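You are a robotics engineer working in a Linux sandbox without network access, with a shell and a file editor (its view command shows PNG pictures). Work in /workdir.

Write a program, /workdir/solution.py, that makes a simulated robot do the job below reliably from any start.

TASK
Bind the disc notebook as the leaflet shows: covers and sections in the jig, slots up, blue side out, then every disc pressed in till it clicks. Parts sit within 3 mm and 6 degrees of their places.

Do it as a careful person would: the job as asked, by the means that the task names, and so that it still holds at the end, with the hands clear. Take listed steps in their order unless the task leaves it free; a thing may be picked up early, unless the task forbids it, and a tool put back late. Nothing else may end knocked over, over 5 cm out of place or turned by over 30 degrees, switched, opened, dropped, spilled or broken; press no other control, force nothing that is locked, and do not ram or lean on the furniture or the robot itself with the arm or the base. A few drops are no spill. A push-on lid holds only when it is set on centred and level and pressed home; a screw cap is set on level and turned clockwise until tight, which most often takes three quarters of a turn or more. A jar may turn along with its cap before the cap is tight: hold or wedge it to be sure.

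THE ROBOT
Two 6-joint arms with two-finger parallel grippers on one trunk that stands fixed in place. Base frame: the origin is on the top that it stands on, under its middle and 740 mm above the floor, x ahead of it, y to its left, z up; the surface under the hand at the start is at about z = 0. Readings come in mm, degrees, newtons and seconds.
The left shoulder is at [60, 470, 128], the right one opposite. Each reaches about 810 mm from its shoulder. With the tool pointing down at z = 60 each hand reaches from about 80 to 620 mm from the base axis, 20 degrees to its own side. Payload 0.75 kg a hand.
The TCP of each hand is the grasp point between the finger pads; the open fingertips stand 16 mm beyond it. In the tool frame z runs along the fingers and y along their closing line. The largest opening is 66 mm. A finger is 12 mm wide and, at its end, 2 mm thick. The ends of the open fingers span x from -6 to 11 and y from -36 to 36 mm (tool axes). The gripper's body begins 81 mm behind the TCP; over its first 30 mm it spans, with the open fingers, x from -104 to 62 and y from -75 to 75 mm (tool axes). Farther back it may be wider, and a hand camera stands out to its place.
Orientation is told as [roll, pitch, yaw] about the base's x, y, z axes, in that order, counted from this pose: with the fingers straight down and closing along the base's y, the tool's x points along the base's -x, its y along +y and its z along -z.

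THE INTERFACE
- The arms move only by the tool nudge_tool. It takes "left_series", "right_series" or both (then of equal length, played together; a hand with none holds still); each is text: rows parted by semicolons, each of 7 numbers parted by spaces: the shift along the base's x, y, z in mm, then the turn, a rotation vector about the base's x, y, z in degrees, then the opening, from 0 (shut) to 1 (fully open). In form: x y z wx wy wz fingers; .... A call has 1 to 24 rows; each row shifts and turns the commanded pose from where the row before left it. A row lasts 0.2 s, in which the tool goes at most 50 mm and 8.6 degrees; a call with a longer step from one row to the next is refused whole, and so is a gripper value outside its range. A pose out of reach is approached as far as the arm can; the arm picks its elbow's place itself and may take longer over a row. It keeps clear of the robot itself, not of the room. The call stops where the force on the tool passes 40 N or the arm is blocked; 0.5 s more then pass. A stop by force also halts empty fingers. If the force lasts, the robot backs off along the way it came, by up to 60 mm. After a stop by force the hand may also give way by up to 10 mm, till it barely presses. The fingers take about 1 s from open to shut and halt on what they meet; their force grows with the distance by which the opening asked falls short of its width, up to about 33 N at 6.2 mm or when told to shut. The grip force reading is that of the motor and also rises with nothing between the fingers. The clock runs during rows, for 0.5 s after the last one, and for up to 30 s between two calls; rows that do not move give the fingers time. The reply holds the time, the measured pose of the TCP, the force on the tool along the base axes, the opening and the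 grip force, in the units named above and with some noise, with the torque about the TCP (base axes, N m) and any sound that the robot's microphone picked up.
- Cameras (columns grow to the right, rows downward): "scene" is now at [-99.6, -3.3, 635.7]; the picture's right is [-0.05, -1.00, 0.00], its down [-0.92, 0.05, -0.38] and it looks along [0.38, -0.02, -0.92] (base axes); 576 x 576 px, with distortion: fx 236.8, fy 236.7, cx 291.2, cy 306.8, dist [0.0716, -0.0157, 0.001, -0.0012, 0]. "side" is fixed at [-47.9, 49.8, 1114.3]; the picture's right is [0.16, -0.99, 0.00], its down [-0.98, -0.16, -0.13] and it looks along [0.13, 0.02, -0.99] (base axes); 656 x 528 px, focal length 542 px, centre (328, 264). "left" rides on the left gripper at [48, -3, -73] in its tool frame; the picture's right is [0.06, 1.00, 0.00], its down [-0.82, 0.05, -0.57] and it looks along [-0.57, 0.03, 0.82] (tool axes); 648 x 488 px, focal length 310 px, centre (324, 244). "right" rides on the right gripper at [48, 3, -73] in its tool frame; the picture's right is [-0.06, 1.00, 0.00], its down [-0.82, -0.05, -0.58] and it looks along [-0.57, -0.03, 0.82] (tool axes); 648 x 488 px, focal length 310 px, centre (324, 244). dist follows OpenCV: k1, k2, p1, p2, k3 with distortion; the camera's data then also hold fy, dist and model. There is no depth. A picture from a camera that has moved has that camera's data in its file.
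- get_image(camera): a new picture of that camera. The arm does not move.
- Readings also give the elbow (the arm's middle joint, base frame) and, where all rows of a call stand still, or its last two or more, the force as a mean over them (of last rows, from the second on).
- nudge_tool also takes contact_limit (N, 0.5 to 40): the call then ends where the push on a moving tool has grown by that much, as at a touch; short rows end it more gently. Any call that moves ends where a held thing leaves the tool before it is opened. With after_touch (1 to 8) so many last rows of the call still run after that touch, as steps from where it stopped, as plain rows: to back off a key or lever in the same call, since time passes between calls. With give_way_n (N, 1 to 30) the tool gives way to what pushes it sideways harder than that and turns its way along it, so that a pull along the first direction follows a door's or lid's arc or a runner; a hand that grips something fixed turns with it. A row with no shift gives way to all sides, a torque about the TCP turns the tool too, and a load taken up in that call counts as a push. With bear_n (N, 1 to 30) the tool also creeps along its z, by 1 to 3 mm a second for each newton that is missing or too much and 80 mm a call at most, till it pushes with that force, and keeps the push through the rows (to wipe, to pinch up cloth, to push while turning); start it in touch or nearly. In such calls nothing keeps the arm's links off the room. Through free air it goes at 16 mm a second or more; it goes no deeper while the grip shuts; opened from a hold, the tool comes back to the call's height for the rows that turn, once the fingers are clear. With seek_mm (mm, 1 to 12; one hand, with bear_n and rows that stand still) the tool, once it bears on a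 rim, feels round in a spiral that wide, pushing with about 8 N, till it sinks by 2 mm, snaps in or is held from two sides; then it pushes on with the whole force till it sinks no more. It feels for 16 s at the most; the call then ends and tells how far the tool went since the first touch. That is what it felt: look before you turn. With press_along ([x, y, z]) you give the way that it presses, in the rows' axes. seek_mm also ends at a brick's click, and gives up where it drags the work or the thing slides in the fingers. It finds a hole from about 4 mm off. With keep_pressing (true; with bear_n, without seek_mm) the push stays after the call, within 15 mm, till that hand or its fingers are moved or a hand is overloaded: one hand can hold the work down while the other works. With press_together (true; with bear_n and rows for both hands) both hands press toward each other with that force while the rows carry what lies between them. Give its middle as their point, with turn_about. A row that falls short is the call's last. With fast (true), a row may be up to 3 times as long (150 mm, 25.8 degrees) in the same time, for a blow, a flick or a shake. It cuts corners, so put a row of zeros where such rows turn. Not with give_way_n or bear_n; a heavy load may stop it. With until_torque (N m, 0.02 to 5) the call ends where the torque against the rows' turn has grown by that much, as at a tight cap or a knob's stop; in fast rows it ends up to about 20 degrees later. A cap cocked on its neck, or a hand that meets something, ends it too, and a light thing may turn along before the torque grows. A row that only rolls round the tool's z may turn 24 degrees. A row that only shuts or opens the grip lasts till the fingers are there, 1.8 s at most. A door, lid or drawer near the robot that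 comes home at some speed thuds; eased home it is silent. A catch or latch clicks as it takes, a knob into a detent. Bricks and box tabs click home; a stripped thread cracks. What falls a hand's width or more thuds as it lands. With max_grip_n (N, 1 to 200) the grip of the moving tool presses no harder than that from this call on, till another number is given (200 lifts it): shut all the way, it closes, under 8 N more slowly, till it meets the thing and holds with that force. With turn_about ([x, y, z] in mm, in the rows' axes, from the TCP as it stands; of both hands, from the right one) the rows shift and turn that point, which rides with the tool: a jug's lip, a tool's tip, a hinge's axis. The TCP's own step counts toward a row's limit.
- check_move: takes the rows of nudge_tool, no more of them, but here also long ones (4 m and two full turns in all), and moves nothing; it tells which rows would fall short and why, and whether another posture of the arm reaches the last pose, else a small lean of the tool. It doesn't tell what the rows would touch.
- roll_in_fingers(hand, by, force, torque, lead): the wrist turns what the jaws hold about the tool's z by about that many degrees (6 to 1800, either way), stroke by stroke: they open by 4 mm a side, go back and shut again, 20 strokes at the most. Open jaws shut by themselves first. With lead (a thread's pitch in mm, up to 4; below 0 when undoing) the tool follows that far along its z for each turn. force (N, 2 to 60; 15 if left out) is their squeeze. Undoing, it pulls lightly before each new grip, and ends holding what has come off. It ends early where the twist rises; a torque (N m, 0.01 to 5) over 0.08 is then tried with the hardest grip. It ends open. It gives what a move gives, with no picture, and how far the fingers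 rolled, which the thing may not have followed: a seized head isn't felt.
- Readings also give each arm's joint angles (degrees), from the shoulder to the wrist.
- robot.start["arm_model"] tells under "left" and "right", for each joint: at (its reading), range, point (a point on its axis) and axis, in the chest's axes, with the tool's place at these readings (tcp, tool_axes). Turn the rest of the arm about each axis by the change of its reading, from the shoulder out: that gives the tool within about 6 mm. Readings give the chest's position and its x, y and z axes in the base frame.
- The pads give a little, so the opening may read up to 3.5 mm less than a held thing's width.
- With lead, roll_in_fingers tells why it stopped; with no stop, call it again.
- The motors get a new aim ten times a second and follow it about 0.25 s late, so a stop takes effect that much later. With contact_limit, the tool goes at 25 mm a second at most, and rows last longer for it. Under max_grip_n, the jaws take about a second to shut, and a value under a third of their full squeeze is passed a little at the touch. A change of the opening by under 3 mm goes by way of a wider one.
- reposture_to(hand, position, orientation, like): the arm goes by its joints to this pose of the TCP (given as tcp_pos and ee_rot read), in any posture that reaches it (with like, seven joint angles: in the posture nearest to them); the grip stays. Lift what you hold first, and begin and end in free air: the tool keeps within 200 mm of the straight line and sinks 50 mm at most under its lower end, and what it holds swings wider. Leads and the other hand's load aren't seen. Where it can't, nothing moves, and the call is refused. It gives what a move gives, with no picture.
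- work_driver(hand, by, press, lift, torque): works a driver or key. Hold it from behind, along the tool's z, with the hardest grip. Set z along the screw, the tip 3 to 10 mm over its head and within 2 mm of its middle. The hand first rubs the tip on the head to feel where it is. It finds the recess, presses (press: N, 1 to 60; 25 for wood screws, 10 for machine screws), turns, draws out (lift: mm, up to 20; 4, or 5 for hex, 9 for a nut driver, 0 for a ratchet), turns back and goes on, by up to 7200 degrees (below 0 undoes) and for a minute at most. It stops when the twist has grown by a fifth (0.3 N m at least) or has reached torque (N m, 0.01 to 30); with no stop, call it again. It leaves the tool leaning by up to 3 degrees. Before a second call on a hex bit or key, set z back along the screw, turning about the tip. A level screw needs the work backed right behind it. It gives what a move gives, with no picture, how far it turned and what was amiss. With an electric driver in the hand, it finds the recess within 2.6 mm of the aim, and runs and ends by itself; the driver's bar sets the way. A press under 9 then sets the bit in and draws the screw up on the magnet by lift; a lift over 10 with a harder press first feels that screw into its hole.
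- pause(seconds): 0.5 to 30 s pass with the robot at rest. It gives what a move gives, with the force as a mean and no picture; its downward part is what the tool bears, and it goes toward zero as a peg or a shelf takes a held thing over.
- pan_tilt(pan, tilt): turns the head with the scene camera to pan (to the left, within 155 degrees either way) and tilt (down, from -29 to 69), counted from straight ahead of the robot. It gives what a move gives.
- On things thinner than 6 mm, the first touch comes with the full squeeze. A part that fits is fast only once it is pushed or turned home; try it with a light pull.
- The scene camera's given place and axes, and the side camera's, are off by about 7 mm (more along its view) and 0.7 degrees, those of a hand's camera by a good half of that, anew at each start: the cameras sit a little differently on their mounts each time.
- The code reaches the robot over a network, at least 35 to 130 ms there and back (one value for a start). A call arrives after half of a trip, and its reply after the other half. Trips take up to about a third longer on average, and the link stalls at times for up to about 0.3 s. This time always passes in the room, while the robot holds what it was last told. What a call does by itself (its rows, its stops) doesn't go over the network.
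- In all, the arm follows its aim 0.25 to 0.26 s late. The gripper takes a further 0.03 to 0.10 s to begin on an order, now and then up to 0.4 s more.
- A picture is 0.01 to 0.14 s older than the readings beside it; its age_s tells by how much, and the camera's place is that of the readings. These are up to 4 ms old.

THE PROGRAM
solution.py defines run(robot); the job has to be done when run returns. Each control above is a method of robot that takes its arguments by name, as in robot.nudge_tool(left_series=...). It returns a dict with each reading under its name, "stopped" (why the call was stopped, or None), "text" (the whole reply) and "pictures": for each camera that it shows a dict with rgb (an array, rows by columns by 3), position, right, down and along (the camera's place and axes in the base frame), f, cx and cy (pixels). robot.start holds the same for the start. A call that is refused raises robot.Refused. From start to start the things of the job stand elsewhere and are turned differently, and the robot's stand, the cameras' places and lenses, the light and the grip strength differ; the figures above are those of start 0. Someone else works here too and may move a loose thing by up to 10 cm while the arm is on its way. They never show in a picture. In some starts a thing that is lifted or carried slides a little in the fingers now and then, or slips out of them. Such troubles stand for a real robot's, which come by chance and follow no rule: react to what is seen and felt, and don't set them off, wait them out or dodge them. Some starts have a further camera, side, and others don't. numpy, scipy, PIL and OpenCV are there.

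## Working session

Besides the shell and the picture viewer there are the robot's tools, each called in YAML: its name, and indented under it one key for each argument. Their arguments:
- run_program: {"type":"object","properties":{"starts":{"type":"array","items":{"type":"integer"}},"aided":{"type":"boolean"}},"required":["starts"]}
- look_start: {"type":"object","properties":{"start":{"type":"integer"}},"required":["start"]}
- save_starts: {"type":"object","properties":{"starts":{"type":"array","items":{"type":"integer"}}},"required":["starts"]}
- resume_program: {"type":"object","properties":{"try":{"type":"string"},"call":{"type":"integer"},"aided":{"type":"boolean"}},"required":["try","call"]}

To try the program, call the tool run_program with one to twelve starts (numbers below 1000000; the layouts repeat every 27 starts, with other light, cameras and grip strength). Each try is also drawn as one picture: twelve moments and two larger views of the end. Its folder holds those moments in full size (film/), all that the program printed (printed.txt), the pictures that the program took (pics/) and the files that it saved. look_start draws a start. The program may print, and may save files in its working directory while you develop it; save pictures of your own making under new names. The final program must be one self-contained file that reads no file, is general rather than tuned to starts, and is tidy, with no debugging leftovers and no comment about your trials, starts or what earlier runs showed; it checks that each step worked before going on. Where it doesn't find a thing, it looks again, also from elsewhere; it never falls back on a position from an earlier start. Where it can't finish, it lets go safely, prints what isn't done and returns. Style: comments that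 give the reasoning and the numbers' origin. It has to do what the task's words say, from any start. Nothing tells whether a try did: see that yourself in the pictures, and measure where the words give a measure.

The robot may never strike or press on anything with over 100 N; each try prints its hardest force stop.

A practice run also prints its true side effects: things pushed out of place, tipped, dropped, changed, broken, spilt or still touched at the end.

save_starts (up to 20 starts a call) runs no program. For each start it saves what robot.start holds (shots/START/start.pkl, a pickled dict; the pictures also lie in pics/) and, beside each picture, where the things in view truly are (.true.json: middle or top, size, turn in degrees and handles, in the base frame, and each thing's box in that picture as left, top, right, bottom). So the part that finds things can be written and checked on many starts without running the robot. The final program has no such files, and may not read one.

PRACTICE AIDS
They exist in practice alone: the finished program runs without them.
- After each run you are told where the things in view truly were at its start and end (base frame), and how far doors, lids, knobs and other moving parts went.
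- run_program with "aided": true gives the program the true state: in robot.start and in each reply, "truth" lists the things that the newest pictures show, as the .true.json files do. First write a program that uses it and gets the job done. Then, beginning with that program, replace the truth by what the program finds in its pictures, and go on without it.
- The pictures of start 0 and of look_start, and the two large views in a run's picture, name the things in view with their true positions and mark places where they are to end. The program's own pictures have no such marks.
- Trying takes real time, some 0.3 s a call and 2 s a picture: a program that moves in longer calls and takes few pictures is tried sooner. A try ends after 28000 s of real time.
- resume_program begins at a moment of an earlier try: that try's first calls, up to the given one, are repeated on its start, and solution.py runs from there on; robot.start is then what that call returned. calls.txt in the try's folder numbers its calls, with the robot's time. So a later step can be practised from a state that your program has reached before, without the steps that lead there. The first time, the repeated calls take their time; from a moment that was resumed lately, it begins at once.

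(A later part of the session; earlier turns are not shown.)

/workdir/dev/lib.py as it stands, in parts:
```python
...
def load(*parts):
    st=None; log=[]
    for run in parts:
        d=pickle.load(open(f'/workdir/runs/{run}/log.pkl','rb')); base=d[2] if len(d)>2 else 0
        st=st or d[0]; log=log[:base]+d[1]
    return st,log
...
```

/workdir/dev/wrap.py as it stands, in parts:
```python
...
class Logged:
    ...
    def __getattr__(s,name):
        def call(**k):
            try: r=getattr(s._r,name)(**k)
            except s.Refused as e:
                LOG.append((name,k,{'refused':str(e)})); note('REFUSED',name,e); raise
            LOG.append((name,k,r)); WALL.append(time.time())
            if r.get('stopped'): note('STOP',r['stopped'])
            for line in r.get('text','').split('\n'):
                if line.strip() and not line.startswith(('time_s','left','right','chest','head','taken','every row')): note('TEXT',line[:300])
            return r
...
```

run_program:
  starts: [12,17,9,22]
  aided: true

```text
start 12: the program ran to its end; ended at 67 s after 51 calls; force stops 2, the hardest at 47 N; side effects: db back is still touched; picture: runs/019_start12/film.png
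truly, at the start (base frame, mm): black back cover middle [149.0, -234.0, 62.0], turned 97.0 degrees; yellow leaf section middle [103.0, -239.0, 62.0], turned 97.0 degrees; white leaf section middle [13.0, -250.0, 62.0], turned 97.0 degrees; pink leaf section middle [192.0, -229.0, 62.0], turned 97.0 degrees; blue front cover middle [57.0, -245.0, 62.0], turned 97.0 degrees; binding disc middle [161.0, 242.0, 32.0], turned 89.0 degrees; binding disc middle [161.0, 282.0, 32.0], turned 89.0 degrees; binding disc middle [162.0, 322.0, 32.0], turned 89.0 degrees; binding disc middle [162.0, 362.0, 32.0], turned 89.0 degrees; binding disc middle [91.0, 263.0, 32.0], turned 89.0 degrees; binding disc middle [91.0, 303.0, 32.0], turned 89.0 degrees; binding disc middle [92.0, 343.0, 32.0], turned 89.0 degrees; disc stand middle [127.0, 302.0, 11.0], turned 89.0 degrees; sheet rack middle [103.0, -239.0, 21.0], turned 97.0 degrees
truly, at the end (base frame, mm): black back cover middle [151.0, -232.0, 62.0], turned 98.0 degrees; yellow leaf section middle [105.0, -237.0, 62.0], turned 98.0 degrees; white leaf section middle [15.0, -249.0, 62.0], turned 98.0 degrees; pink leaf section middle [193.0, -224.0, 62.0], turned 98.0 degrees; blue front cover middle [60.0, -243.0, 62.0], turned 98.0 degrees; binding disc middle [161.0, 242.0, 32.0], turned 89.0 degrees; binding disc middle [161.0, 282.0, 32.0], turned 89.0 degrees; binding disc middle [162.0, 322.0, 32.0], turned 89.0 degrees; binding disc middle [162.0, 362.0, 32.0], turned 89.0 degrees; binding disc middle [91.0, 263.0, 32.0], turned 89.0 degrees; binding disc middle [91.0, 303.0, 32.0], turned 89.0 degrees; binding disc middle [92.0, 343.0, 32.0], turned 89.0 degrees; sheet rack middle [105.0, -237.0, 21.0],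 turned 98.0 degrees; disc stand middle [127.0, 302.0, 11.0], turned 89.0 degrees; disc notebook leaflet middle [-184.0, 119.0, 133.0], turned 85.0 degrees
 stops so far: 1, the hardest at 46 N
[17] TEXT stopped in row 7 (right hand): the force on the tool passed its limit at 46 N (the readings are from after the stop); the commanded pose is now the measured one
[18] sight 0.06
[19] TEXT stops so far: 1, the hardest at 46 N
[20] sight 0.1
[21] TEXT stops so far: 1, the hardest at 46 N
[22] sight 0.13
[22] jig [93.55 53.33] -87.72 [0.25 0.19] [-1.73  0.42 -0.54  2.50  0.03  0.41] [ 0.04 -0.23  0.01 -0.16 -0.03  0.03]
[23] TEXT stops so far: 1, the hardest at 46 N
[25] TEXT stops so far: 1, the hardest at 46 N
[27] TEXT stops so far: 1, the hardest at 46 N
[28] mount 1.0
[29] TEXT stops so far: 1, the hardest at 46 N
[30] sight 0.88
[31] TEXT stops so far: 1, the hardest at 46 N
[32] sight 0.83
[33] TEXT stops so far: 1, the hardest at 46 N
[34] sight 0.88
[35] TEXT stops so far: 1, the hardest at 46 N
[36] sight 0.88
[37] TEXT stops so far: 1, the hardest at 46 N
[38] sight 0.87
[39] TEXT stops so far: 1, the hardest at 46 N
[40] sight 0.85
[41] TEXT stops so far: 1, the hardest at 46 N
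[42] sight 0.91
[43] TEXT stops so far: 1, the hardest at 46 N
[44] sight 0.86
[45] TEXT stops so far: 1, the hardest at 46 N
[46] sight 0.87
[46] jig [104.38  50.28] -88.96 [0.26 0.18 0.58 0.31 0.33 0.36 0.25 0.23 0.43 0.69 0.65] [-0.85  0.22  0.38 -1.53 -0.33 -1.34] [ 0.12  0.03 -0.06 -0.02  0.24  0.08]
[47] TEXT stops so far: 1, the hardest at 46 N
[47] CHECKPOINT calibrated wall 73 sim 64.0
[48] TEXT stops so far: 1, the hardest at 46 N
[50] STOP stopped in row 3 (right hand): the force on the tool passed its limit at 47 N (the readings are from after the stop); the commanded pose is now the measured one
[50] TEXT stops so far: 2, the hardest at 47 N
[50] TEXT stopped in row 3 (right hand): the force on the tool passed its limit at 47 N (the readings are from after the stop); the commanded pose is now the measured one
[51] rack [ 120.39 -234.96  117.45] -81.67 0.54
[51] black [ 4.88  2.32  2.28 -2.41 -0.86 -0.10] 0.53 0.38
Traceback (most recent call last):
  File "solution.py", line 1477, in run
    try: main(r)
         ~~~~^^^
  File "solution.py", line 1488, in main
    b.stack_sheets()
    ~~~~~~~~~~~~~~^^
  File "solution.py", line 1268, in stack_sheets
    self.take_post()
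    ~~~~~~~~~~~~~~^^
  File "solution.py", line 1141, in take_post
    arm.move(self.at_jig((-200, 150 * side, 230), (4, -3 * side), 10),
                                ~~~~^~~~~~
TypeError: unsupported operand type(s) for *: 'int' and 'NoneType'

start 17: the program ran to its end; ended at 901 s after 504 calls; force stops 2, the hardest at 43 N; side effects: db disc0 is still touched; picture: runs/019_start17/film.png
truly, at the start (base frame, mm): black back cover middle [38.0, 217.0, 62.0], turned -98.0 degrees; yellow leaf section middle [84.0, 211.0, 62.0], turned -98.0 degrees; white leaf section middle [173.0, 199.0, 62.0], turned -98.0 degrees; pink leaf section middle [-5.0, 223.0, 62.0], turned -98.0 degrees; blue front cover middle [130.0, 204.0, 62.0], turned -98.0 degrees; binding disc middle [9.0, -207.0, 32.0], turned -103.0 degrees; binding disc middle [0.0, -246.0, 32.0], turned -103.0 degrees; binding disc middle [-9.0, -285.0, 32.0], turned -103.0 degrees; binding disc middle [-18.0, -324.0, 32.0], turned -103.0 degrees; binding disc middle [73.0, -242.0, 32.0], turned -103.0 degrees; binding disc middle [64.0, -281.0, 32.0], turned -103.0 degrees; binding disc middle [55.0, -320.0, 32.0], turned -103.0 degrees; left clip middle [440.0, -453.0, 64.0], turned to -0.0 degrees (shut 0.0, open 100.0); pen pot middle [460.0, 470.0, 49.0], turned -90.0 degrees; box lid middle [460.0, -550.0, 78.0], turned -78.0 degrees; clip box middle [460.0, -550.0, 38.0], turned -78.0 degrees
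truly, at the end (base frame, mm): black back cover middle [116.0, -50.0, 62.0], turned -90.0 degrees; yellow leaf section middle [111.0, -50.0, 62.0], turned -90.0 degrees; white leaf section middle [105.0, -49.0, 62.0], turned -90.0 degrees; pink leaf section middle [99.0, -50.0, 62.0], turned -90.0 degrees; blue front cover middle [95.0, -50.0, 62.0], turned -90.0 degrees; binding disc middle [102.0, -119.0, 138.0], turned -90.0 degrees; binding disc middle [105.0, 26.0, 120.0], turned -90.0 degrees; binding disc middle [105.0, -24.0, 120.0], turned -90.0 degrees; binding disc middle [105.0, -74.0, 120.0], turned -90.0 degrees; binding disc middle [105.0, 1.0, 120.0], turned -90.0 degrees; binding disc middle [105.0, -49.0, 120.0], turned -90.0 degrees; binding disc middle [105.0, -99.0, 120.0], turned -90.0 degrees; disc stand middle [25.0, -268.0, 11.0], turned -105.0 degrees; disc notebook leaflet middle [353.0, 10.0, 133.0], turned -94.0 degrees; pen pot middle [460.0, 470.0, 49.0], turned -90.0 degrees; sheet rack middle [84.0, 211.0, 21.0], turned -98.0 degrees
truly, parts that move: left clip turns from 0 (shut) to 100 (open) degrees: -0 at the start, -0 to -0 on the way, -0 at the end
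9
[472] over [ 2.08  1.18 15.44]
[473] press [3.30 0.46 9.01] [-1.8, -4.7, 28.0]
[474] press [4.75 0.08 5.76] [-1.8, -5.0, 33.6]
[478] held [ 3.65 -0.00  4.41] pack [  0.30   4.90 112.00   0.00   0.00   0.15] 0.55
[480] over [ 1.88  1.85 15.61]
[481] press [3.16 0.41 9.52] [-0.5, -4.3, 28.6]
[482] press [ 4.95 -0.44  7.07] [-1.8, -6.7, 35.0]
[486] held [ 4.04 -0.00  1.31] pack [  0.46   3.86 112.00   0.00   0.00  -0.50] 0.49
[489] over [ 2.13  1.47 14.49]
[490] press [3.56 0.44 9.95] [-1.6, -3.8, 30.5]
[491] STOP stopped in row 6 (right hand): the force on the tool passed its limit at 41 N (the readings are from after the stop); the commanded pose is now the measured one
[491] TEXT stops so far: 1, the hardest at 41 N
[491] TEXT stopped in row 6 (right hand): the force on the tool passed its limit at 41 N (the readings are from after the stop); the commanded pose is now the measured one
[491] press [5.24 0.40 7.90] [-0.3, -2.3, 0.4]
[492] TEXT stops so far: 1, the hardest at 41 N
[493] TEXT stops so far: 1, the hardest at 41 N
[494] TEXT stops so far: 1, the hardest at 41 N
[495] TEXT stops so far: 1, the hardest at 41 N
[496] held None pack [  0.19   5.25 112.00   0.00   0.00   0.05] 0.46
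[497] TEXT stops so far: 1, the hardest at 41 N
[498] TEXT stops so far: 1, the hardest at 41 N
[499] TEXT stops so far: 1, the hardest at 41 N
[500] TEXT stops so far: 1, the hardest at 41 N
[501] TEXT stops so far: 1, the hardest at 41 N
[501] over [ 2.61  1.35 14.76]
[502] TEXT stops so far: 1, the hardest at 41 N
[502] press [ 4.85 -0.49 11.48] [-0.8, -4.6, 31.4]
[503] STOP stopped in row 5 (right hand): the force on the tool passed its limit at 43 N (the readings are from after the stop); the commanded pose is now the measured one
[503] TEXT stops so far: 2, the hardest at 43 N
[503] TEXT stopped in row 5 (right hand): the force on the tool passed its limit at 43 N (the readings are from after the stop); the commanded pose is now the measured one
[503] press [ 5.15 -0.66 11.22] [0.0, -3.0, -0.1]
[504] TEXT stops so far: 2, the hardest at 43 N
Traceback (most recent call last):
  File "solution.py", line 1477, in run
    try: main(r)
         ~~~~^^^
  File "solution.py", line 1490, in main
    b.bind_discs()
    ~~~~~~~~~~~~^^
  File "solution.py", line 1439, in bind_discs
    self.press_disc(notch)
    ~~~~~~~~~~~~~~~^^^^^^^
  File "solution.py", line 1432, in press_disc
    raise Unfinished('a disc did not click in')
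<run_path>.Unfinished: a disc did not click in

start 9: the program ran to its end; ended at 90 s after 50 calls; force stops 8, the hardest at 67 N; side effects: db rack tipped; db rack on the floor; db back on the floor; db yellow on the floor; db white on the floor; db pink on the floor; picture: runs/019_start9/film.png
truly, at the start (base frame, mm): black back cover middle [62.0, 260.0, 62.0], turned -95.0 degrees; yellow leaf section middle [108.0, 256.0, 62.0], turned -95.0 degrees; white leaf section middle [198.0, 249.0, 62.0], turned -95.0 degrees; pink leaf section middle [18.0, 264.0, 62.0], turned -95.0 degrees; blue front cover middle [154.0, 252.0, 62.0], turned -95.0 degrees; binding disc middle [158.0, -226.0, 32.0], turned -124.0 degrees; binding disc middle [135.0, -260.0, 32.0], turned -124.0 degrees; binding disc middle [113.0, -293.0, 32.0], turned -124.0 degrees; binding disc middle [91.0, -326.0, 32.0], turned -124.0 degrees; binding disc middle [205.0, -282.0, 32.0], turned -124.0 degrees; binding disc middle [183.0, -315.0, 32.0], turned -124.0 degrees; binding disc middle [160.0, -348.0, 32.0], turned -124.0 degrees; disc notebook leaflet middle [390.0, 74.0, 133.0], turned -79.0 degrees; disc stand middle [152.0, -295.0, 11.0], turned -124.0 degrees; sheet rack middle [108.0, 256.0, 21.0], turned -95.0 degrees; left clip middle [539.0, -403.0, 64.0], turned to -0.0 degrees (shut 0.0, open 100.0)
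truly, at the end (base frame, mm): black back cover middle [-394.0, 751.0, -739.0], turned 106.0 degrees; yellow leaf section middle [-200.0, 347.0, -732.0], turned -85.0 degrees; white leaf section middle [-289.0, 437.0, -693.0], turned -80.0 degrees; pink leaf section middle [-172.0, 457.0, -737.0], turned -78.0 degrees; blue front cover middle [-200.0, 684.0, -659.0], turned -52.0 degrees; binding disc middle [158.0, -226.0, 32.0], turned -124.0 degrees; binding disc middle [135.0, -260.0, 32.0], turned -124.0 degrees; binding disc middle [113.0, -293.0, 32.0], turned -124.0 degrees; binding disc middle [91.0, -326.0, 32.0], turned -124.0 degrees; binding disc middle [205.0, -282.0, 32.0], turned -124.0 degrees; binding disc middle [183.0, -315.0, 32.0], turned -124.0 degrees; binding disc middle [160.0, -348.0, 32.0], turned -124.0 degrees; disc stand middle [152.0, -295.0, 11.0], turned -124.0 degrees; disc notebook leaflet middle [390.0, 74.0, 133.0], turned -79.0 degrees
truly, parts that move: left clip turns from 0 (shut) to 100 (open) degrees: -0 at the start, -0 to -0 on the way, -0 at the end
s now the measured one
[21] sight 0.65
[21] jig [206.16  -8.55] 101.86 [0.46] [  2.27  -1.24  16.31   2.68 -17.96  -0.87] [ 1.01  0.33  0.56  0.20 -0.69  0.05]
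[22] STOP stopped in row 6 (left hand): the force on the tool passed its limit at 51 N (the readings are from after the stop); the commanded pose is now the measured one
[22] TEXT stops so far: 7, the hardest at 67 N
[22] TEXT stopped in row 6 (left hand): the force on the tool passed its limit at 51 N (the readings are from after the stop); the commanded pose is now the measured one
[24] TEXT stops so far: 7, the hardest at 67 N
[26] TEXT stops so far: 7, the hardest at 67 N
[27] mount 1.0
[28] TEXT stops so far: 7, the hardest at 67 N
[29] sight 0.8
[30] TEXT stops so far: 7, the hardest at 67 N
[31] sight 0.76
[32] TEXT stops so far: 7, the hardest at 67 N
[33] sight 0.84
[34] TEXT stops so far: 7, the hardest at 67 N
[35] sight 0.75
[36] TEXT stops so far: 7, the hardest at 67 N
[37] sight 0.81
[38] TEXT stops so far: 7, the hardest at 67 N
[39] sight 0.8
[40] TEXT stops so far: 7, the hardest at 67 N
[41] sight 0.79
[42] TEXT stops so far: 7, the hardest at 67 N
[43] sight 0.81
[44] TEXT stops so far: 7, the hardest at 67 N
[45] sight 0.83
[45] jig [153.53  14.31] 96.17 [0.53 0.53 0.80 0.54 0.52 0.47 0.36 0.25 0.51 0.32] [ 6.15 -0.67  0.80  1.23 -1.56  4.61] [ 0.28  0.48 -0.03  0.20  0.06  0.19]
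[46] TEXT stops so far: 7, the hardest at 67 N
[46] CHECKPOINT calibrated wall 120 sim 85.9
[47] STOP stopped in row 8 (left hand): the force on the tool passed its limit at 44 N (the readings are from after the stop); the commanded pose is now the measured one
[47] TEXT stops so far: 8, the hardest at 67 N
[47] TEXT stopped in row 8 (left hand): the force on the tool passed its limit at 44 N (the readings are from after the stop); the commanded pose is now the measured one
[49] TEXT heard: thud, thud, thud, thud
[49] TEXT stops so far: 8, the hardest at 67 N
[50] rack [ 96.05 234.01 111.71] 76.71 0.35
Traceback (most recent call last):
  File "solution.py", line 1477, in run
    try: main(r)
         ~~~~^^^
  File "solution.py", line 1488, in main
    b.stack_sheets()
    ~~~~~~~~~~~~~~^^
  File "solution.py", line 1268, in stack_sheets
    self.take_post()
    ~~~~~~~~~~~~~~^^
  File "solution.py", line 1141, in take_post
    arm.move(self.at_jig((-200, 150 * side, 230), (4, -3 * side), 10),
                                ~~~~^~~~~~
TypeError: unsupported operand type(s) for *: 'int' and 'NoneType'

start 22: the program ran to its end; ended at 75 s after 50 calls; force stops 6, the hardest at 72 N; side effects: none; picture: runs/019_start22/film.png
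truly, at the start (base frame, mm): black back cover middle [36.0, 262.0, 62.0], turned -101.0 degrees; yellow leaf section middle [81.0, 252.0, 62.0], turned -101.0 degrees; white leaf section middle [170.0, 235.0, 62.0], turned -101.0 degrees; pink leaf section middle [-7.0, 270.0, 62.0], turned -101.0 degrees; blue front cover middle [127.0, 243.0, 62.0], turned -101.0 degrees; binding disc middle [45.0, -227.0, 32.0], turned -93.0 degrees; binding disc middle [43.0, -267.0, 32.0], turned -93.0 degrees; binding disc middle [40.0, -307.0, 32.0], turned -93.0 degrees; binding disc middle [38.0, -347.0, 32.0], turned -93.0 degrees; binding disc middle [114.0, -251.0, 32.0], turned -93.0 degrees; binding disc middle [111.0, -291.0, 32.0], turned -93.0 degrees; binding disc middle [109.0, -331.0, 32.0], turned -93.0 degrees; disc notebook leaflet middle [374.0, -106.0, 133.0], turned -76.0 degrees; disc stand middle [75.0, -289.0, 11.0], turned -93.0 degrees; sheet rack middle [81.0, 252.0, 21.0], turned -101.0 degrees; left clip middle [490.0, -453.0, 64.0], turned to -0.0 degrees (shut 0.0, open 100.0)
truly, at the end (base frame, mm): black back cover middle [12.0, 272.0, 62.0], turned -107.0 degrees; yellow leaf section middle [57.0, 265.0, 62.0], turned -107.0 degrees; white leaf section middle [141.0, 231.0, 62.0], turned -107.0 degrees; pink leaf section middle [-29.0, 290.0, 62.0], turned -107.0 degrees; blue front cover middle [99.0, 253.0, 62.0], turned -107.0 degrees; binding disc middle [45.0, -227.0, 32.0], turned -93.0 degrees; binding disc middle [43.0, -267.0, 32.0], turned -93.0 degrees; binding disc middle [40.0, -307.0, 32.0], turned -93.0 degrees; binding disc middle [38.0, -347.0, 32.0], turned -93.0 degrees; binding disc middle [114.0, -251.0, 32.0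], turned -93.0 degrees; binding disc middle [111.0, -291.0, 32.0], turned -93.0 degrees; binding disc middle [109.0, -331.0, 32.0], turned -93.0 degrees; sheet rack middle [58.0, 267.0, 21.0], turned -107.0 degrees; disc stand middle [75.0, -289.0, 11.0], turned -93.0 degrees; disc notebook leaflet middle [374.0, -106.0, 133.0], turned -76.0 degrees
truly, parts that move: left clip turns from 0 (shut) to 100 (open) degrees: -0 at the start, -0 to -0 on the way, -0 at the end
ured one
[22] TEXT stops so far: 4, the hardest at 47 N
[22] TEXT stopped in row 3 (left hand): the force on the tool passed its limit at 46 N (the readings are from after the stop); the commanded pose is now the measured one
[24] TEXT stops so far: 4, the hardest at 47 N
[26] TEXT stops so far: 4, the hardest at 47 N
[27] mount 1.0
[28] TEXT stops so far: 4, the hardest at 47 N
[29] sight 0.91
[30] TEXT stops so far: 4, the hardest at 47 N
[31] sight 0.88
[32] TEXT stops so far: 4, the hardest at 47 N
[33] sight 0.88
[34] TEXT stops so far: 4, the hardest at 47 N
[35] sight 0.92
[36] TEXT stops so far: 4, the hardest at 47 N
[37] sight 0.86
[38] TEXT stops so far: 4, the hardest at 47 N
[39] sight 0.88
[40] TEXT stops so far: 4, the hardest at 47 N
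[41] sight 0.88
[42] TEXT stops so far: 4, the hardest at 47 N
[43] sight 0.77
[44] TEXT stops so far: 4, the hardest at 47 N
[45] sight 0.91
[45] jig [152.85 -48.67] 89.33 [0.54 0.62 0.83 0.50 0.37 0.63 0.71 0.20 0.58 0.50 0.57 0.40 0.53 0.53] [-1.49 -1.09  0.90  4.26  0.02 -0.60] [ 0.11  0.15 -0.25  0.12  0.18 -0.04]
[46] TEXT stops so far: 4, the hardest at 47 N
[46] CHECKPOINT calibrated wall 94 sim 73.0
[47] STOP stopped in row 3 (left hand): the force on the tool passed its limit at 48 N (the readings are from after the stop); the commanded pose is now the measured one
[47] TEXT stops so far: 5, the hardest at 48 N
[47] TEXT stopped in row 3 (left hand): the force on the tool passed its limit at 48 N (the readings are from after the stop); the commanded pose is now the measured one
[49] STOP stopped in row 3 (left hand): the force on the tool passed its limit at 72 N (the readings are from after the stop); the commanded pose is now the measured one
[49] TEXT stops so far: 6, the hardest at 72 N
[49] TEXT stopped in row 3 (left hand): the force on the tool passed its limit at 72 N (the readings are from after the stop); the commanded pose is now the measured one
[50] rack [ 96.79 243.73 111.89] 74.93 0.26
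Traceback (most recent call last):
  File "solution.py", line 1477, in run
    try: main(r)
         ~~~~^^^
  File "solution.py", line 1488, in main
    b.stack_sheets()
    ~~~~~~~~~~~~~~^^
  File "solution.py", line 1268, in stack_sheets
    self.take_post()
    ~~~~~~~~~~~~~~^^
  File "solution.py", line 1141, in take_post
    arm.move(self.at_jig((-200, 150 * side, 230), (4, -3 * side), 10),
                                ~~~~^~~~~~
TypeError: unsupported operand type(s) for *: 'int' and 'NoneType'
```

```bash
cd /workdir; for r in runs/019* runs/02[012]*; do echo $r; grep -E "CHECKPOINT|STOP|Error|Unfin|Slip" $r/printed.txt | cut -c1-200; done
```

```text
runs/019_start12
[17] STOP stopped in row 7 (right hand): the force on the tool passed its limit at 46 N (the readings are from after the stop); the commanded pose is now the measured one
[47] CHECKPOINT calibrated wall 73 sim 64.0
[50] STOP stopped in row 3 (right hand): the force on the tool passed its limit at 47 N (the readings are from after the stop); the commanded pose is now the measured one
TypeError: unsupported operand type(s) for *: 'int' and 'NoneType'
runs/019_start17
[46] CHECKPOINT calibrated wall 81 sim 71.2
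[81] CHECKPOINT black wall 136 sim 128.3
[120] CHECKPOINT yellow wall 203 sim 198.8
[159] CHECKPOINT white wall 270 sim 270.7
[199] CHECKPOINT pink wall 331 sim 344.4
[242] CHECKPOINT blue wall 419 sim 424.5
[244] CHECKPOINT centred wall 422 sim 426.8
[273] CHECKPOINT disc 1 wall 474 sim 483.6
[301] CHECKPOINT disc 2 wall 518 sim 534.5
[339] CHECKPOINT disc 3 wall 568 sim 597.7
[364] CHECKPOINT disc 4 wall 603 sim 641.3
[390] CHECKPOINT disc 5 wall 644 sim 688.3
[437] CHECKPOINT disc 6 wall 715 sim 769.2
[491] STOP stopped in row 6 (right hand): the force on the tool passed its limit at 41 N (the readings are from after the stop); the commanded pose is now the measured one
[503] STOP stopped in row 5 (right hand): the force on the tool passed its limit at 43 N (the readings are from after the stop); the commanded pose is now the measured one
    raise Unfinished('a disc did not click in')
<run_path>.Unfinished: a disc did not click in
runs/019_start22
[6] STOP stopped in row 9 (left hand): the force on the tool passed its limit at 46 N (the readings are from after the stop); the commanded pose is now the measured one
[16] STOP stopped in row 10 (left hand): the force on the tool passed its limit at 40 N (the readings are from after the stop); the commanded pose is now the measured one
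[20] STOP stopped in row 10 (left hand): the force on the tool passed its limit at 47 N (the readings are from after the stop); the commanded pose is now the measured one
[22] STOP stopped in row 3 (left hand): the force on the tool passed its limit at 46 N (the readings are from after the stop); the commanded pose is now the measured one
[46] CHECKPOINT calibrated wall 94 sim 73.0
[47] STOP stopped in row 3 (left hand): the force on the tool passed its limit at 48 N (the readings are from after the stop); the commanded pose is now the measured one
[49] STOP stopped in row 3 (left hand): the force on the tool passed its limit at 72 N (the readings are from after the stop); the commanded pose is now the measured one
TypeError: unsupported operand type(s) for *: 'int' and 'NoneType'
runs/019_start9
[6] STOP stopped in row 9 (left hand): the force on the tool passed its limit at 60 N (the readings are from after the stop); the commanded pose is now the measured one
[12] STOP stopped in row 3 (left hand): the force on the tool passed its limit at 45 N (the readings are from after the stop); the commanded pose is now the measured one
[14] STOP stopped in row 4 (left hand): the force on the tool passed its limit at 67 N (the readings are from after the stop); the commanded pose is now the measured one
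[16] STOP stopped in row 6 (left hand): the force on the tool passed its limit at 50 N (the readings are from after the stop); the commanded pose is now the measured one
[18] STOP stopped in row 4 (left hand): the force on the tool passed its limit at 62 N (the readings are from after the stop); the commanded pose is now the measured one
[20] STOP stopped in row 4 (left hand): the force on the tool passed its limit at 57 N (the readings are from after the stop); the commanded pose is now the measured one
[22] STOP stopped in row 6 (left hand): the force on the tool passed its limit at 51 N (the readings are from after the stop); the commanded pose is now the measured one
[46] CHECKPOINT calibrated wall 120 sim 85.9
[47] STOP stopped in row 8 (left hand): the force on the tool passed its limit at 44 N (the readings are from after the stop); the commanded pose is now the measured one
TypeError: unsupported operand type(s) for *: 'int' and 'NoneType'
runs/02[012]*grep: runs/02[012]*/printed.txt: No such file or directory
```

View /workdir/runs/019_start22/film.png

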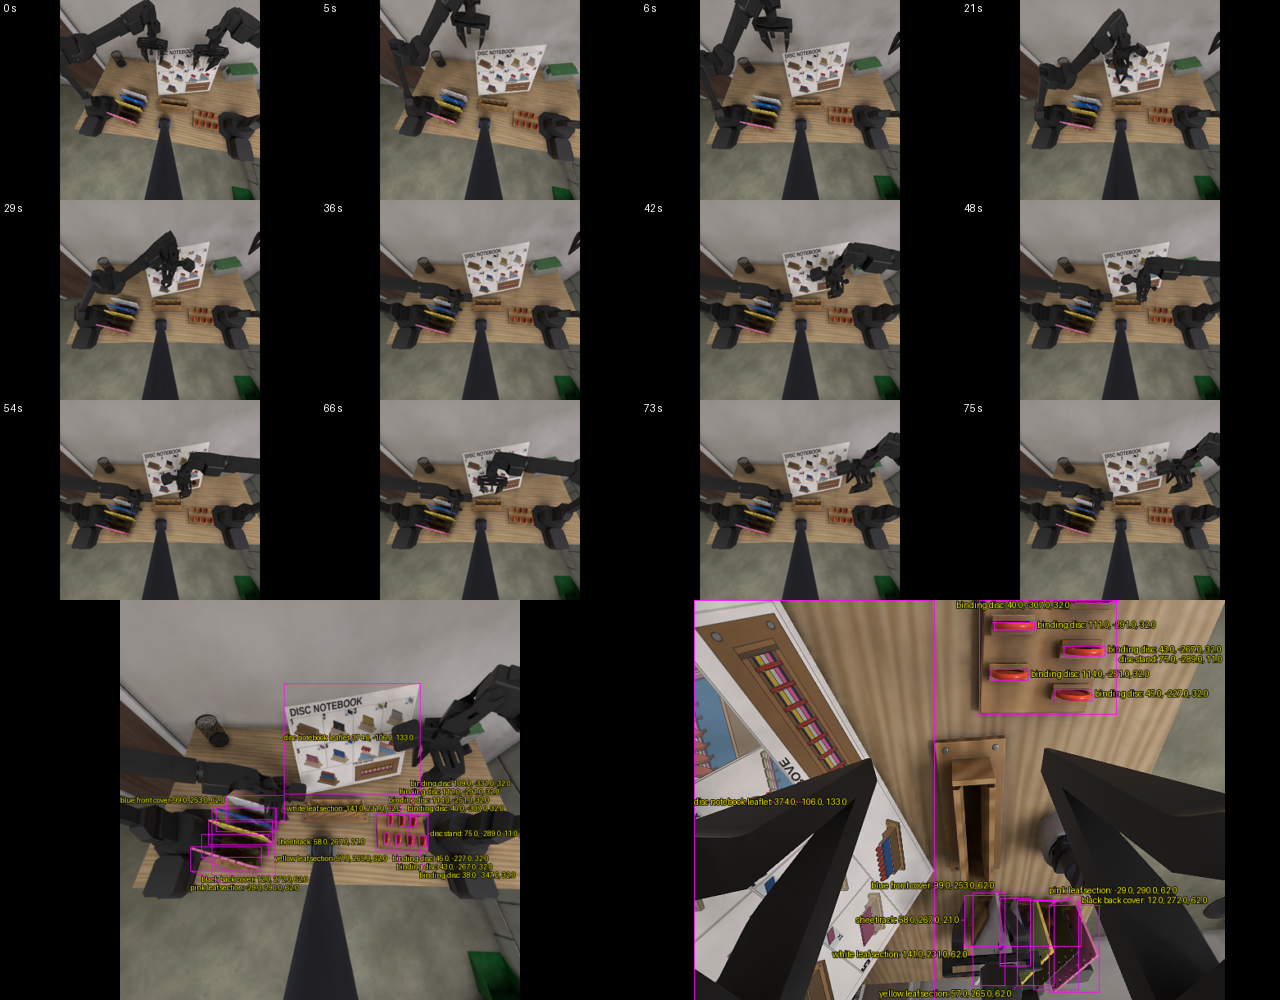

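```bash
cd /workdir && sed -i "s/'taken','every row')): note/'taken','every row','stops so far','stopped in')): note/" dev/wrap.py && cat > dev/t_x.py <<'EOF'
exec(open('/workdir/dev/lib.py').read())
for run,side in (('019_start22','left'),('019_start9','left'),('019_start12','right')):
    st,log=load(run)
    print(run,st[side+'_tcp_pos'],st[side+'_joint angles'])
    for n,(name,k,r) in enumerate(log[:24],1):
        if name=='nudge_tool' and side+'_series' in k: print(n,len(k[side+'_series'].split(';')),r[side+'_tcp_pos'],r[side+'_ee_rot'],r[side+'_joint angles'],r[side+'_contact_force'],bool(r['stopped']))
EOF
python3 dev/t_x.py; head -20 runs/019_start22/printed.txt | cut -c1-200
```

```text
019_start22 [334.3, 113.4, 235.0] [52.4, 19.9, 0.0, 61.5, 0.0, 100.0, 52.0]
1 16 [335.2, 111.9, 320.5] [1.2, 0.9, -0.5] [52.4, 31.8, 0.0, 24.1, 0.0, 125.7, 52.0] [-6.8, 8.5, -7.3] False
6 24 [160.4, 153.9, 117.8] [-1.3, -3.7, -2.3] [74.3, -2.7, 0.0, 114.8, -3.4, 65.5, 73.2] [-0.9, 3.3, 0.7] True
8 19 [263.3, 67.5, 295.3] [-2.0, 1.5, -89.5] [62.7, 26.2, 0.0, 39.4, 1.2, 116.8, -26.2] [-6.5, 10.4, -7.9] False
10 6 [188.7, 93.8, 170.0] [-0.3, 0.7, -91.8] [71.1, 8.6, 0.0, 90.2, 0.0, 82.0, -20.7] [3.2, -7.7, 1.5] False
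12 7 [210.3, 62.9, 184.6] [5.6, -8.1, -98.0] [70.3, 8.3, 0.0, 88.3, -1.3, 73.7, -27.1] [3.3, -7.9, 2.5] False
14 9 [213.8, 9.1, 262.3] [-9.9, 4.6, -78.9] [67.9, 43.2, 0.0, 16.3, 11.0, 126.4, -4.5] [-2.5, 5.2, -2.3] False
16 14 [109.4, 187.0, 58.4] [-1.7, -1.4, -86.3] [78.8, -4.0, 0.0, 129.3, 2.3, 53.6, -8.9] [-1.2, 3.5, 1.3] True
18 12 [217.9, -31.4, 216.7] [-2.7, 0.9, -96.2] [71.7, 48.5, 0.0, 14.9, 2.4, 118.6, -23.4] [-2.8, 5.4, -1.9] False
20 10 [138.2, 157.3, 48.8] [1.8, -9.7, -91.9] [75.4, -1.6, 0.0, 129.3, 1.4, 42.5, -17.3] [-0.2, 1.9, -0.4] True
22 10 [141.4, 139.2, 50.3] [2.2, -10.9, -92.0] [75.6, 0.7, 0.0, 126.4, 1.4, 41.9, -17.1] [-0.6, -0.3, -0.7] True
019_start9 [335.6, 108.4, 234.7] [52.7, 21.0, 0.0, 59.9, 0.0, 100.4, 52.2]
1 16 [335.9, 107.0, 316.3] [1.2, 0.9, -0.6] [52.8, 33.0, 0.0, 22.7, 0.0, 125.8, 52.1] [-7.3, 7.9, -6.8] False
6 24 [202.3, 135.6, 79.1] [-1.5, -2.3, -0.4] [67.8, 6.1, 0.0, 112.1, -1.7, 59.6, 68.1] [-1.2, 5.8, -0.2] True
8 19 [98.8, 169.1, 153.0] [-1.7, 2.4, -91.9] [81.8, -6.8, 0.0, 112.3, 1.3, 77.2, -10.5] [1.9, -5.3, -0.1] False
10 5 [95.3, 255.3, 104.6] [0.8, 1.8, -90.4] [81.6, -20.4, 0.0, 135.2, -1.2, 66.9, -8.3] [1.4, -4.5, 1.8] False
12 9 [90.5, 261.7, 89.2] [2.6, -1.2, -87.6] [84.1, -22.5, 0.0, 140.2, -2.8, 61.1, -2.2] [-2.8, 4.2, -5.5] True
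14 13 [91.1, 261.5, 82.5] [1.0, -5.6, -87.8] [81.9, -24.9, 0.0, 143.6, -0.5, 55.6, -5.7] [0.3, 4.2, -3.7] True
16 12 [97.3, 281.2, 103.9] [6.6, -12.2, -92.3] [83.7, -37.2, 0.0, 147.7, -5.7, 56.7, -5.3] [-4.1, 5.6, 0.7] True
18 14 [126.6, 284.3, 83.7] [5.1, -14.6, -94.8] [68.4, -35.5, 0.0, 151.3, 2.4, 48.9, -27.2] [1.6, 0.3, -5.9] True
20 13 [135.7, 273.5, 85.1] [4.4, -19.3, -93.5] [63.5, -34.9, 0.0, 151.7, 8.1, 44.6, -34.1] [1.3, -2.3, -2.6] True
22 13 [58.4, 246.9, 81.3] [-4.6, -27.2, -71.4] [96.6, -36.2, 0.0, 155.4, -12.3, 34.7, 32.6] [-3.6, -3.4, -1.5] True
019_start12 [278.8, -72.1, 274.2] [61.2, 23.4, 0.0, 48.2, 0.0, 109.7, 60.7]
2 16 [288.4, -442.9, 339.3] [1.3, -0.7, 0.1] [5.8, -21.1, 0.0, 89.6, 1.3, 110.6, 6.1] [3.9, 1.6, 4.3] False
6 24 [158.8, -460.4, 105.3] [1.7, -1.0, 0.7] [2.2, -51.9, 0.0, 152.5, 1.7, 78.5, 1.1] [2.4, 3.3, 3.4] False
7 10 [232.6, -443.5, 229.7] [3.9, -1.4, 44.8] [4.4, -34.3, 0.0, 120.6, 3.8, 95.2, -40.2] [-3.7, -1.9, -4.7] False
9 18 [619.5, -445.5, 110.4] [5.0, 0.2, 81.5] [2.2, 58.4, 0.0, 17.2, 0.7, 109.4, -79.1] [-8.1, 0.4, -0.8] False
11 16 [188.0, 29.9, 44.5] [4.0, 1.6, 93.9] [74.4, 39.4, 0.0, 65.8, 3.3, 77.8, -20.3] [-2.9, -11.2, -1.2] False
13 20 [107.4, -243.3, 277.8] [14.4, 29.6, 98.0] [75.7, -3.9, 0.0, 91.1, 3.5, 125.3, -17.3] [2.1, 5.7, 2.2] False
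15 20 [107.2, -244.4, 278.0] [14.6, 29.9, 98.0] [75.7, -3.9, 0.0, 91.2, 3.5, 125.5, -17.3] [2.6, 6.4, 1.7] False
17 13 [158.8, -167.3, 119.0] [-16.0, 56.3, 89.1] [84.3, 29.1, 0.0, 87.8, -22.5, 116.7, -13.4] [0.1, 9.0, -1.2] True
19 13 [167.2, -162.5, 158.2] [-18.6, 60.9, 88.7] [84.3, 29.1, 0.0, 82.6, -27.8, 125.1, -19.2] [-1.6, -5.5, -2.9] False
21 13 [167.6, -162.0, 159.5] [-18.6, 60.9, 88.7] [84.3, 29.1, 0.0, 82.3, -27.9, 125.3, -19.4] [-0.7, -5.9, -2.0] False
23 17 [168.4, -161.5, 160.0] [-18.9, 60.8, 88.5] [84.2, 29.1, 0.0, 82.2, -28.1, 125.3, -19.4] [-0.3, -6.8, -0.3] False
[6] STOP stopped in row 9 (left hand): the force on the tool passed its limit at 46 N (the readings are from after the stop); the commanded pose is now the measured one
[6] TEXT stops so far: 1, the hardest at 46 N
[6] TEXT stopped in row 9 (left hand): the force on the tool passed its limit at 46 N (the readings are from after the stop); the commanded pose is now the measured one
[8] TEXT stops so far: 1, the hardest at 46 N
[9] mount 0.95
[10] TEXT stops so far: 1, the hardest at 46 N
[11] sight 0.88
[12] TEXT stops so far: 1, the hardest at 46 N
[13] sight 0.92
[14] TEXT stops so far: 1, the hardest at 46 N
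[15] sight 0.89
[16] STOP stopped in row 10 (left hand): the force on the tool passed its limit at 40 N (the readings are from after the stop); the commanded pose is now the measured one
[16] TEXT stops so far: 2, the hardest at 46 N
[16] TEXT stopped in row 10 (left hand): the force on the tool passed its limit at 40 N (the readings are from after the stop); the commanded pose is now the measured one
[17] sight 0.53
[18] TEXT stops so far: 2, the hardest at 46 N
[19] sight 0.93
[20] STOP stopped in row 10 (left hand): the force on the tool passed its limit at 47 N (the readings are from after the stop); the commanded pose is now the measured one
[20] TEXT stops so far: 3, the hardest at 47 N
[20] TEXT stopped in row 10 (left hand): the force on the tool passed its limit at 47 N (the readings are from after the stop); the commanded pose is now the measured one
```

```bash
cd /workdir && cat > dev/t_x.py <<'EOF'
exec(open('/workdir/dev/lib.py').read())
st,log=load('019_start22')
print(log[0][1]); print(log[0][2]['text']); print([k for k in log[0][2]])
st,log=load('019_start12')
for n in (1,2,3,6,7,13): print(n,log[n-1][0],[l for l in log[n-1][2]['text'].split('\n') if not l.startswith(('left_','right_','time','chest','head'))])
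st,log=load('013_start0')
for n in range(320,329): print(n,log[n-1][0],[l for l in log[n-1][2]['text'].split('\n') if not l.startswith(('left_','right_','time','chest','head'))])
for i in range(27):
    s=pickle.load(open(f'shots/{i}/start.pkl','rb')); print(i,s['left_tcp_pos'],s['left_ee_rot'],s['right_tcp_pos'],s['right_ee_rot'])
EOF
python3 dev/t_x.py
```

```text
{'left_series': '1.141 -1.517 14.620 0.329 0.261 0.027 1.000; 0.005 -0.101 29.575 -0.009 0.012 0.049 1.000; -0.070 -0.082 29.504 -0.017 0.023 0.053 1.000; -0.577 0.486 17.092 -0.040 0.030 -0.056 1.000; -2.532 20.646 7.016 -0.572 -0.731 0.108 1.000; -3.321 23.582 -0.291 -0.037 -0.091 0.027 1.000; -4.342 30.130 -0.310 -0.071 -0.085 0.018 1.000; -5.082 35.260 -0.321 -0.082 -0.098 0.026 1.000; -5.556 38.488 -0.313 -0.085 -0.106 0.031 1.000; -5.722 39.550 -0.285 -0.081 -0.108 0.035 1.000; -5.562 38.363 -0.237 -0.071 -0.102 0.035 1.000; -6.342 34.905 -0.179 -0.093 0.272 -0.024 1.000; -4.472 29.130 -0.116 -0.244 -0.029 -0.031 1.000; -3.277 23.070 -0.064 -0.066 -0.074 0.021 1.000; -2.195 15.567 -0.029 -0.043 -0.050 0.014 1.000; 0.000 0.000 0.000 0.000 0.000 0.000 1.000'}
time_s: 1.5
left_tcp_pos: [335.2, 111.9, 320.5]
left_ee_rot: [1.2, 0.9, -0.5]
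left_contact_force: [-6.8, 8.5, -7.3]
left_ft_torque: [-0.02, -0.05, 0.0]
left_opening: 65.9
left_grip_force: 0.1
left_joint angles: [52.4, 31.8, 0.0, 24.1, 0.0, 125.7, 52.0]
left_elbow: [187.0, 304.9, 352.1]
left hand out of reach, approached as far as the arm can: row 4 (row 4: joint 5 at its end (1 is at the shoulder); short by 7.0 mm and 0.0 degrees)
right_tcp_pos: [315.4, -159.4, 236.0]
right_ee_rot: [-0.9, 0.7, 0.2]
right_contact_force: [2.0, 2.8, 2.0]
right_ft_torque: [-0.07, 0.01, -0.01]
right_opening: 65.9
right_grip_force: 0.1
right_joint angles: [50.6, 9.2, 0.0, 76.8, 0.0, 95.2, 50.3]
right_elbow: [128.1, -387.2, 415.1]
left joints allow a turn about the tool's z of: [220.0, -120.0]
chest position: [-0.1, -0.1, 128.0]
chest axes: [[1.0, 0.0, 0.0], [0.0, 1.0, 0.0], [0.0, 0.0, 1.0]]
head pan, tilt: [7.9, 68.8]
['stopped', 'text', 'time_s', 'left_tcp_pos', 'left_ee_rot', 'left_contact_force', 'left_ft_torque', 'left_opening', 'left_grip_force', 'left_joint angles', 'left_elbow', 'left hand out of reach, approached as far as the arm can', 'right_tcp_pos', 'right_ee_rot', 'right_contact_force', 'right_ft_torque', 'right_opening', 'right_grip_force', 'right_joint angles', 'right_elbow', "left joints allow a turn about the tool's z of", 'chest position', 'chest axes', 'head pan, tilt', 'truth', 'pictures']
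1 nudge_tool ["left joints allow a turn about the tool's z of: [180.0, -160.0]"]
2 nudge_tool ["right joints allow a turn about the tool's z of: [160.0, -180.0]"]
3 pan_tilt []
6 nudge_tool ["right hand out of reach, approached as far as the arm can: row 6 (row 6: the arm would meet the robot's body; short by 18.0 mm and 0.0 degrees)", "right joints allow a turn about the tool's z of: [40.0, -40.0]"]
7 nudge_tool ["right joints allow a turn about the tool's z of: [210.0, -130.0]"]
13 nudge_tool ['right hand out of reach, approached as far as the arm can: row 8 (row 8: joint 5 at its end (1 is at the shoulder); short by 7.0 mm and 1.0 degrees)', "right joints allow a turn about the tool's z of: [190.0, -150.0]"]
320 nudge_tool ["right joints allow a turn about the tool's z of: [50.0, -290.0]"]
321 nudge_tool ["right hand out of reach, approached as far as the arm can: row 2 (row 2: the arm would meet the robot's body; short by 10.0 mm and 0.0 degrees)", "right joints allow a turn about the tool's z of: [50.0, 0.0]"]
322 nudge_tool ["right hand out of reach, approached as far as the arm can: row 1 (row 1: the arm would meet the robot's body; short by 13.0 mm and 2.0 degrees)", "right joints allow a turn about the tool's z of: [50.0, 0.0]"]
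323 nudge_tool ["right joints allow a turn about the tool's z of: [60.0, -20.0]"]
324 nudge_tool ["right joints allow a turn about the tool's z of: [60.0, -20.0]"]
325 nudge_tool ["right joints allow a turn about the tool's z of: [60.0, -20.0]"]
326 nudge_tool ["right joints allow a turn about the tool's z of: [60.0, -20.0]"]
327 get_image ['taken']
328 nudge_tool ["right hand out of reach, approached as far as the arm can: row 1 (row 1: the arm would meet the robot's body; short by 9.0 mm and 1.0 degrees)", "right joints allow a turn about the tool's z of: [60.0, -20.0]"]
0 [300.3, 469.6, 316.3] [0.1, 1.0, 0.0] [283.7, -308.1, 322.4] [-0.6, 0.8, 0.1]
1 [396.6, 471.5, 300.8] [0.0, 1.1, 0.0] [332.0, -422.2, 307.9] [-0.2, 0.9, 0.0]
2 [319.5, 150.4, 236.0] [0.8, 0.8, -0.3] [327.4, -131.0, 257.1] [-0.9, 0.7, 0.3]
3 [337.8, 101.2, 235.0] [1.1, 0.8, -0.3] [314.4, -160.4, 236.4] [-0.9, 0.7, 0.3]
4 [288.0, 10.7, 234.5] [1.2, 0.6, -0.4] [284.0, -308.4, 330.4] [-0.6, 0.8, 0.1]
5 [329.5, 258.6, 289.3] [0.7, 1.0, -0.1] [337.2, -101.0, 234.8] [-1.1, 0.7, 0.4]
6 [286.6, 27.8, 234.5] [1.1, 0.6, -0.4] [371.3, -287.9, 265.1] [-0.6, 1.0, 0.1]
7 [306.3, 176.6, 236.2] [1.0, 0.8, -0.2] [334.2, -110.2, 235.4] [-0.9, 0.8, 0.7]
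8 [385.2, 267.7, 236.5] [0.6, 1.0, -0.1] [395.2, -468.4, 229.3] [-0.1, 1.1, 0.1]
9 [335.6, 108.4, 234.7] [1.1, 0.7, -0.4] [313.4, -163.0, 236.0] [-1.0, 0.8, 0.2]
10 [323.1, 142.2, 235.4] [1.0, 0.8, -0.2] [339.4, -93.4, 234.8] [-0.9, 0.8, 0.6]
11 [349.9, 48.3, 234.4] [1.0, 0.8, -0.3] [304.7, -178.3, 236.9] [-0.8, 0.8, 0.3]
12 [289.9, 204.0, 279.6] [0.9, 0.6, -0.2] [278.8, -72.1, 274.2] [-1.1, 0.6, 0.4]
13 [309.0, 172.6, 236.3] [0.9, 0.8, -0.1] [334.1, -109.9, 234.8] [-1.1, 0.9, 0.5]
14 [334.2, 113.3, 235.5] [0.9, 0.8, -0.3] [295.0, -196.0, 305.4] [-0.7, 0.7, 0.4]
15 [346.6, 64.0, 234.2] [1.1, 0.8, -0.4] [325.6, -262.8, 266.0] [-0.7, 0.8, 0.2]
16 [332.8, 116.7, 235.0] [1.0, 0.8, -0.3] [385.6, -287.2, 236.6] [-0.5, 1.0, 0.2]
17 [396.0, 468.3, 267.7] [0.1, 1.1, 0.0] [369.3, -385.3, 274.0] [-0.2, 1.0, 0.1]
18 [279.2, 72.5, 283.2] [1.1, 0.7, -0.4] [327.0, -259.7, 236.9] [-0.5, 1.0, 0.2]
19 [286.5, 29.3, 234.2] [1.2, 0.6, -0.4] [269.5, -230.0, 314.6] [-0.8, 0.6, 0.3]
20 [365.9, 287.1, 236.5] [0.6, 1.0, 0.0] [343.0, -76.5, 234.5] [-1.1, 0.8, 0.5]
21 [280.2, 70.1, 271.2] [1.0, 0.6, -0.4] [301.6, -184.6, 292.9] [-0.9, 0.7, 0.2]
22 [334.3, 113.4, 235.0] [1.0, 0.8, -0.3] [315.3, -159.5, 236.1] [-1.0, 0.8, 0.3]
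23 [348.4, 57.9, 233.9] [1.1, 0.8, -0.3] [304.4, -179.0, 277.3] [-0.9, 0.7, 0.2]
24 [349.0, 53.2, 234.1] [1.1, 0.8, -0.4] [347.3, -231.9, 236.9] [-0.7, 0.9, 0.3]
25 [425.3, 371.3, 236.5] [0.4, 1.1, -0.1] [395.1, -470.1, 229.6] [-0.1, 1.2, 0.2]
26 [346.4, 67.9, 234.1] [1.1, 0.8, -0.2] [303.7, -180.7, 266.2] [-0.8, 0.7, 0.2]
```

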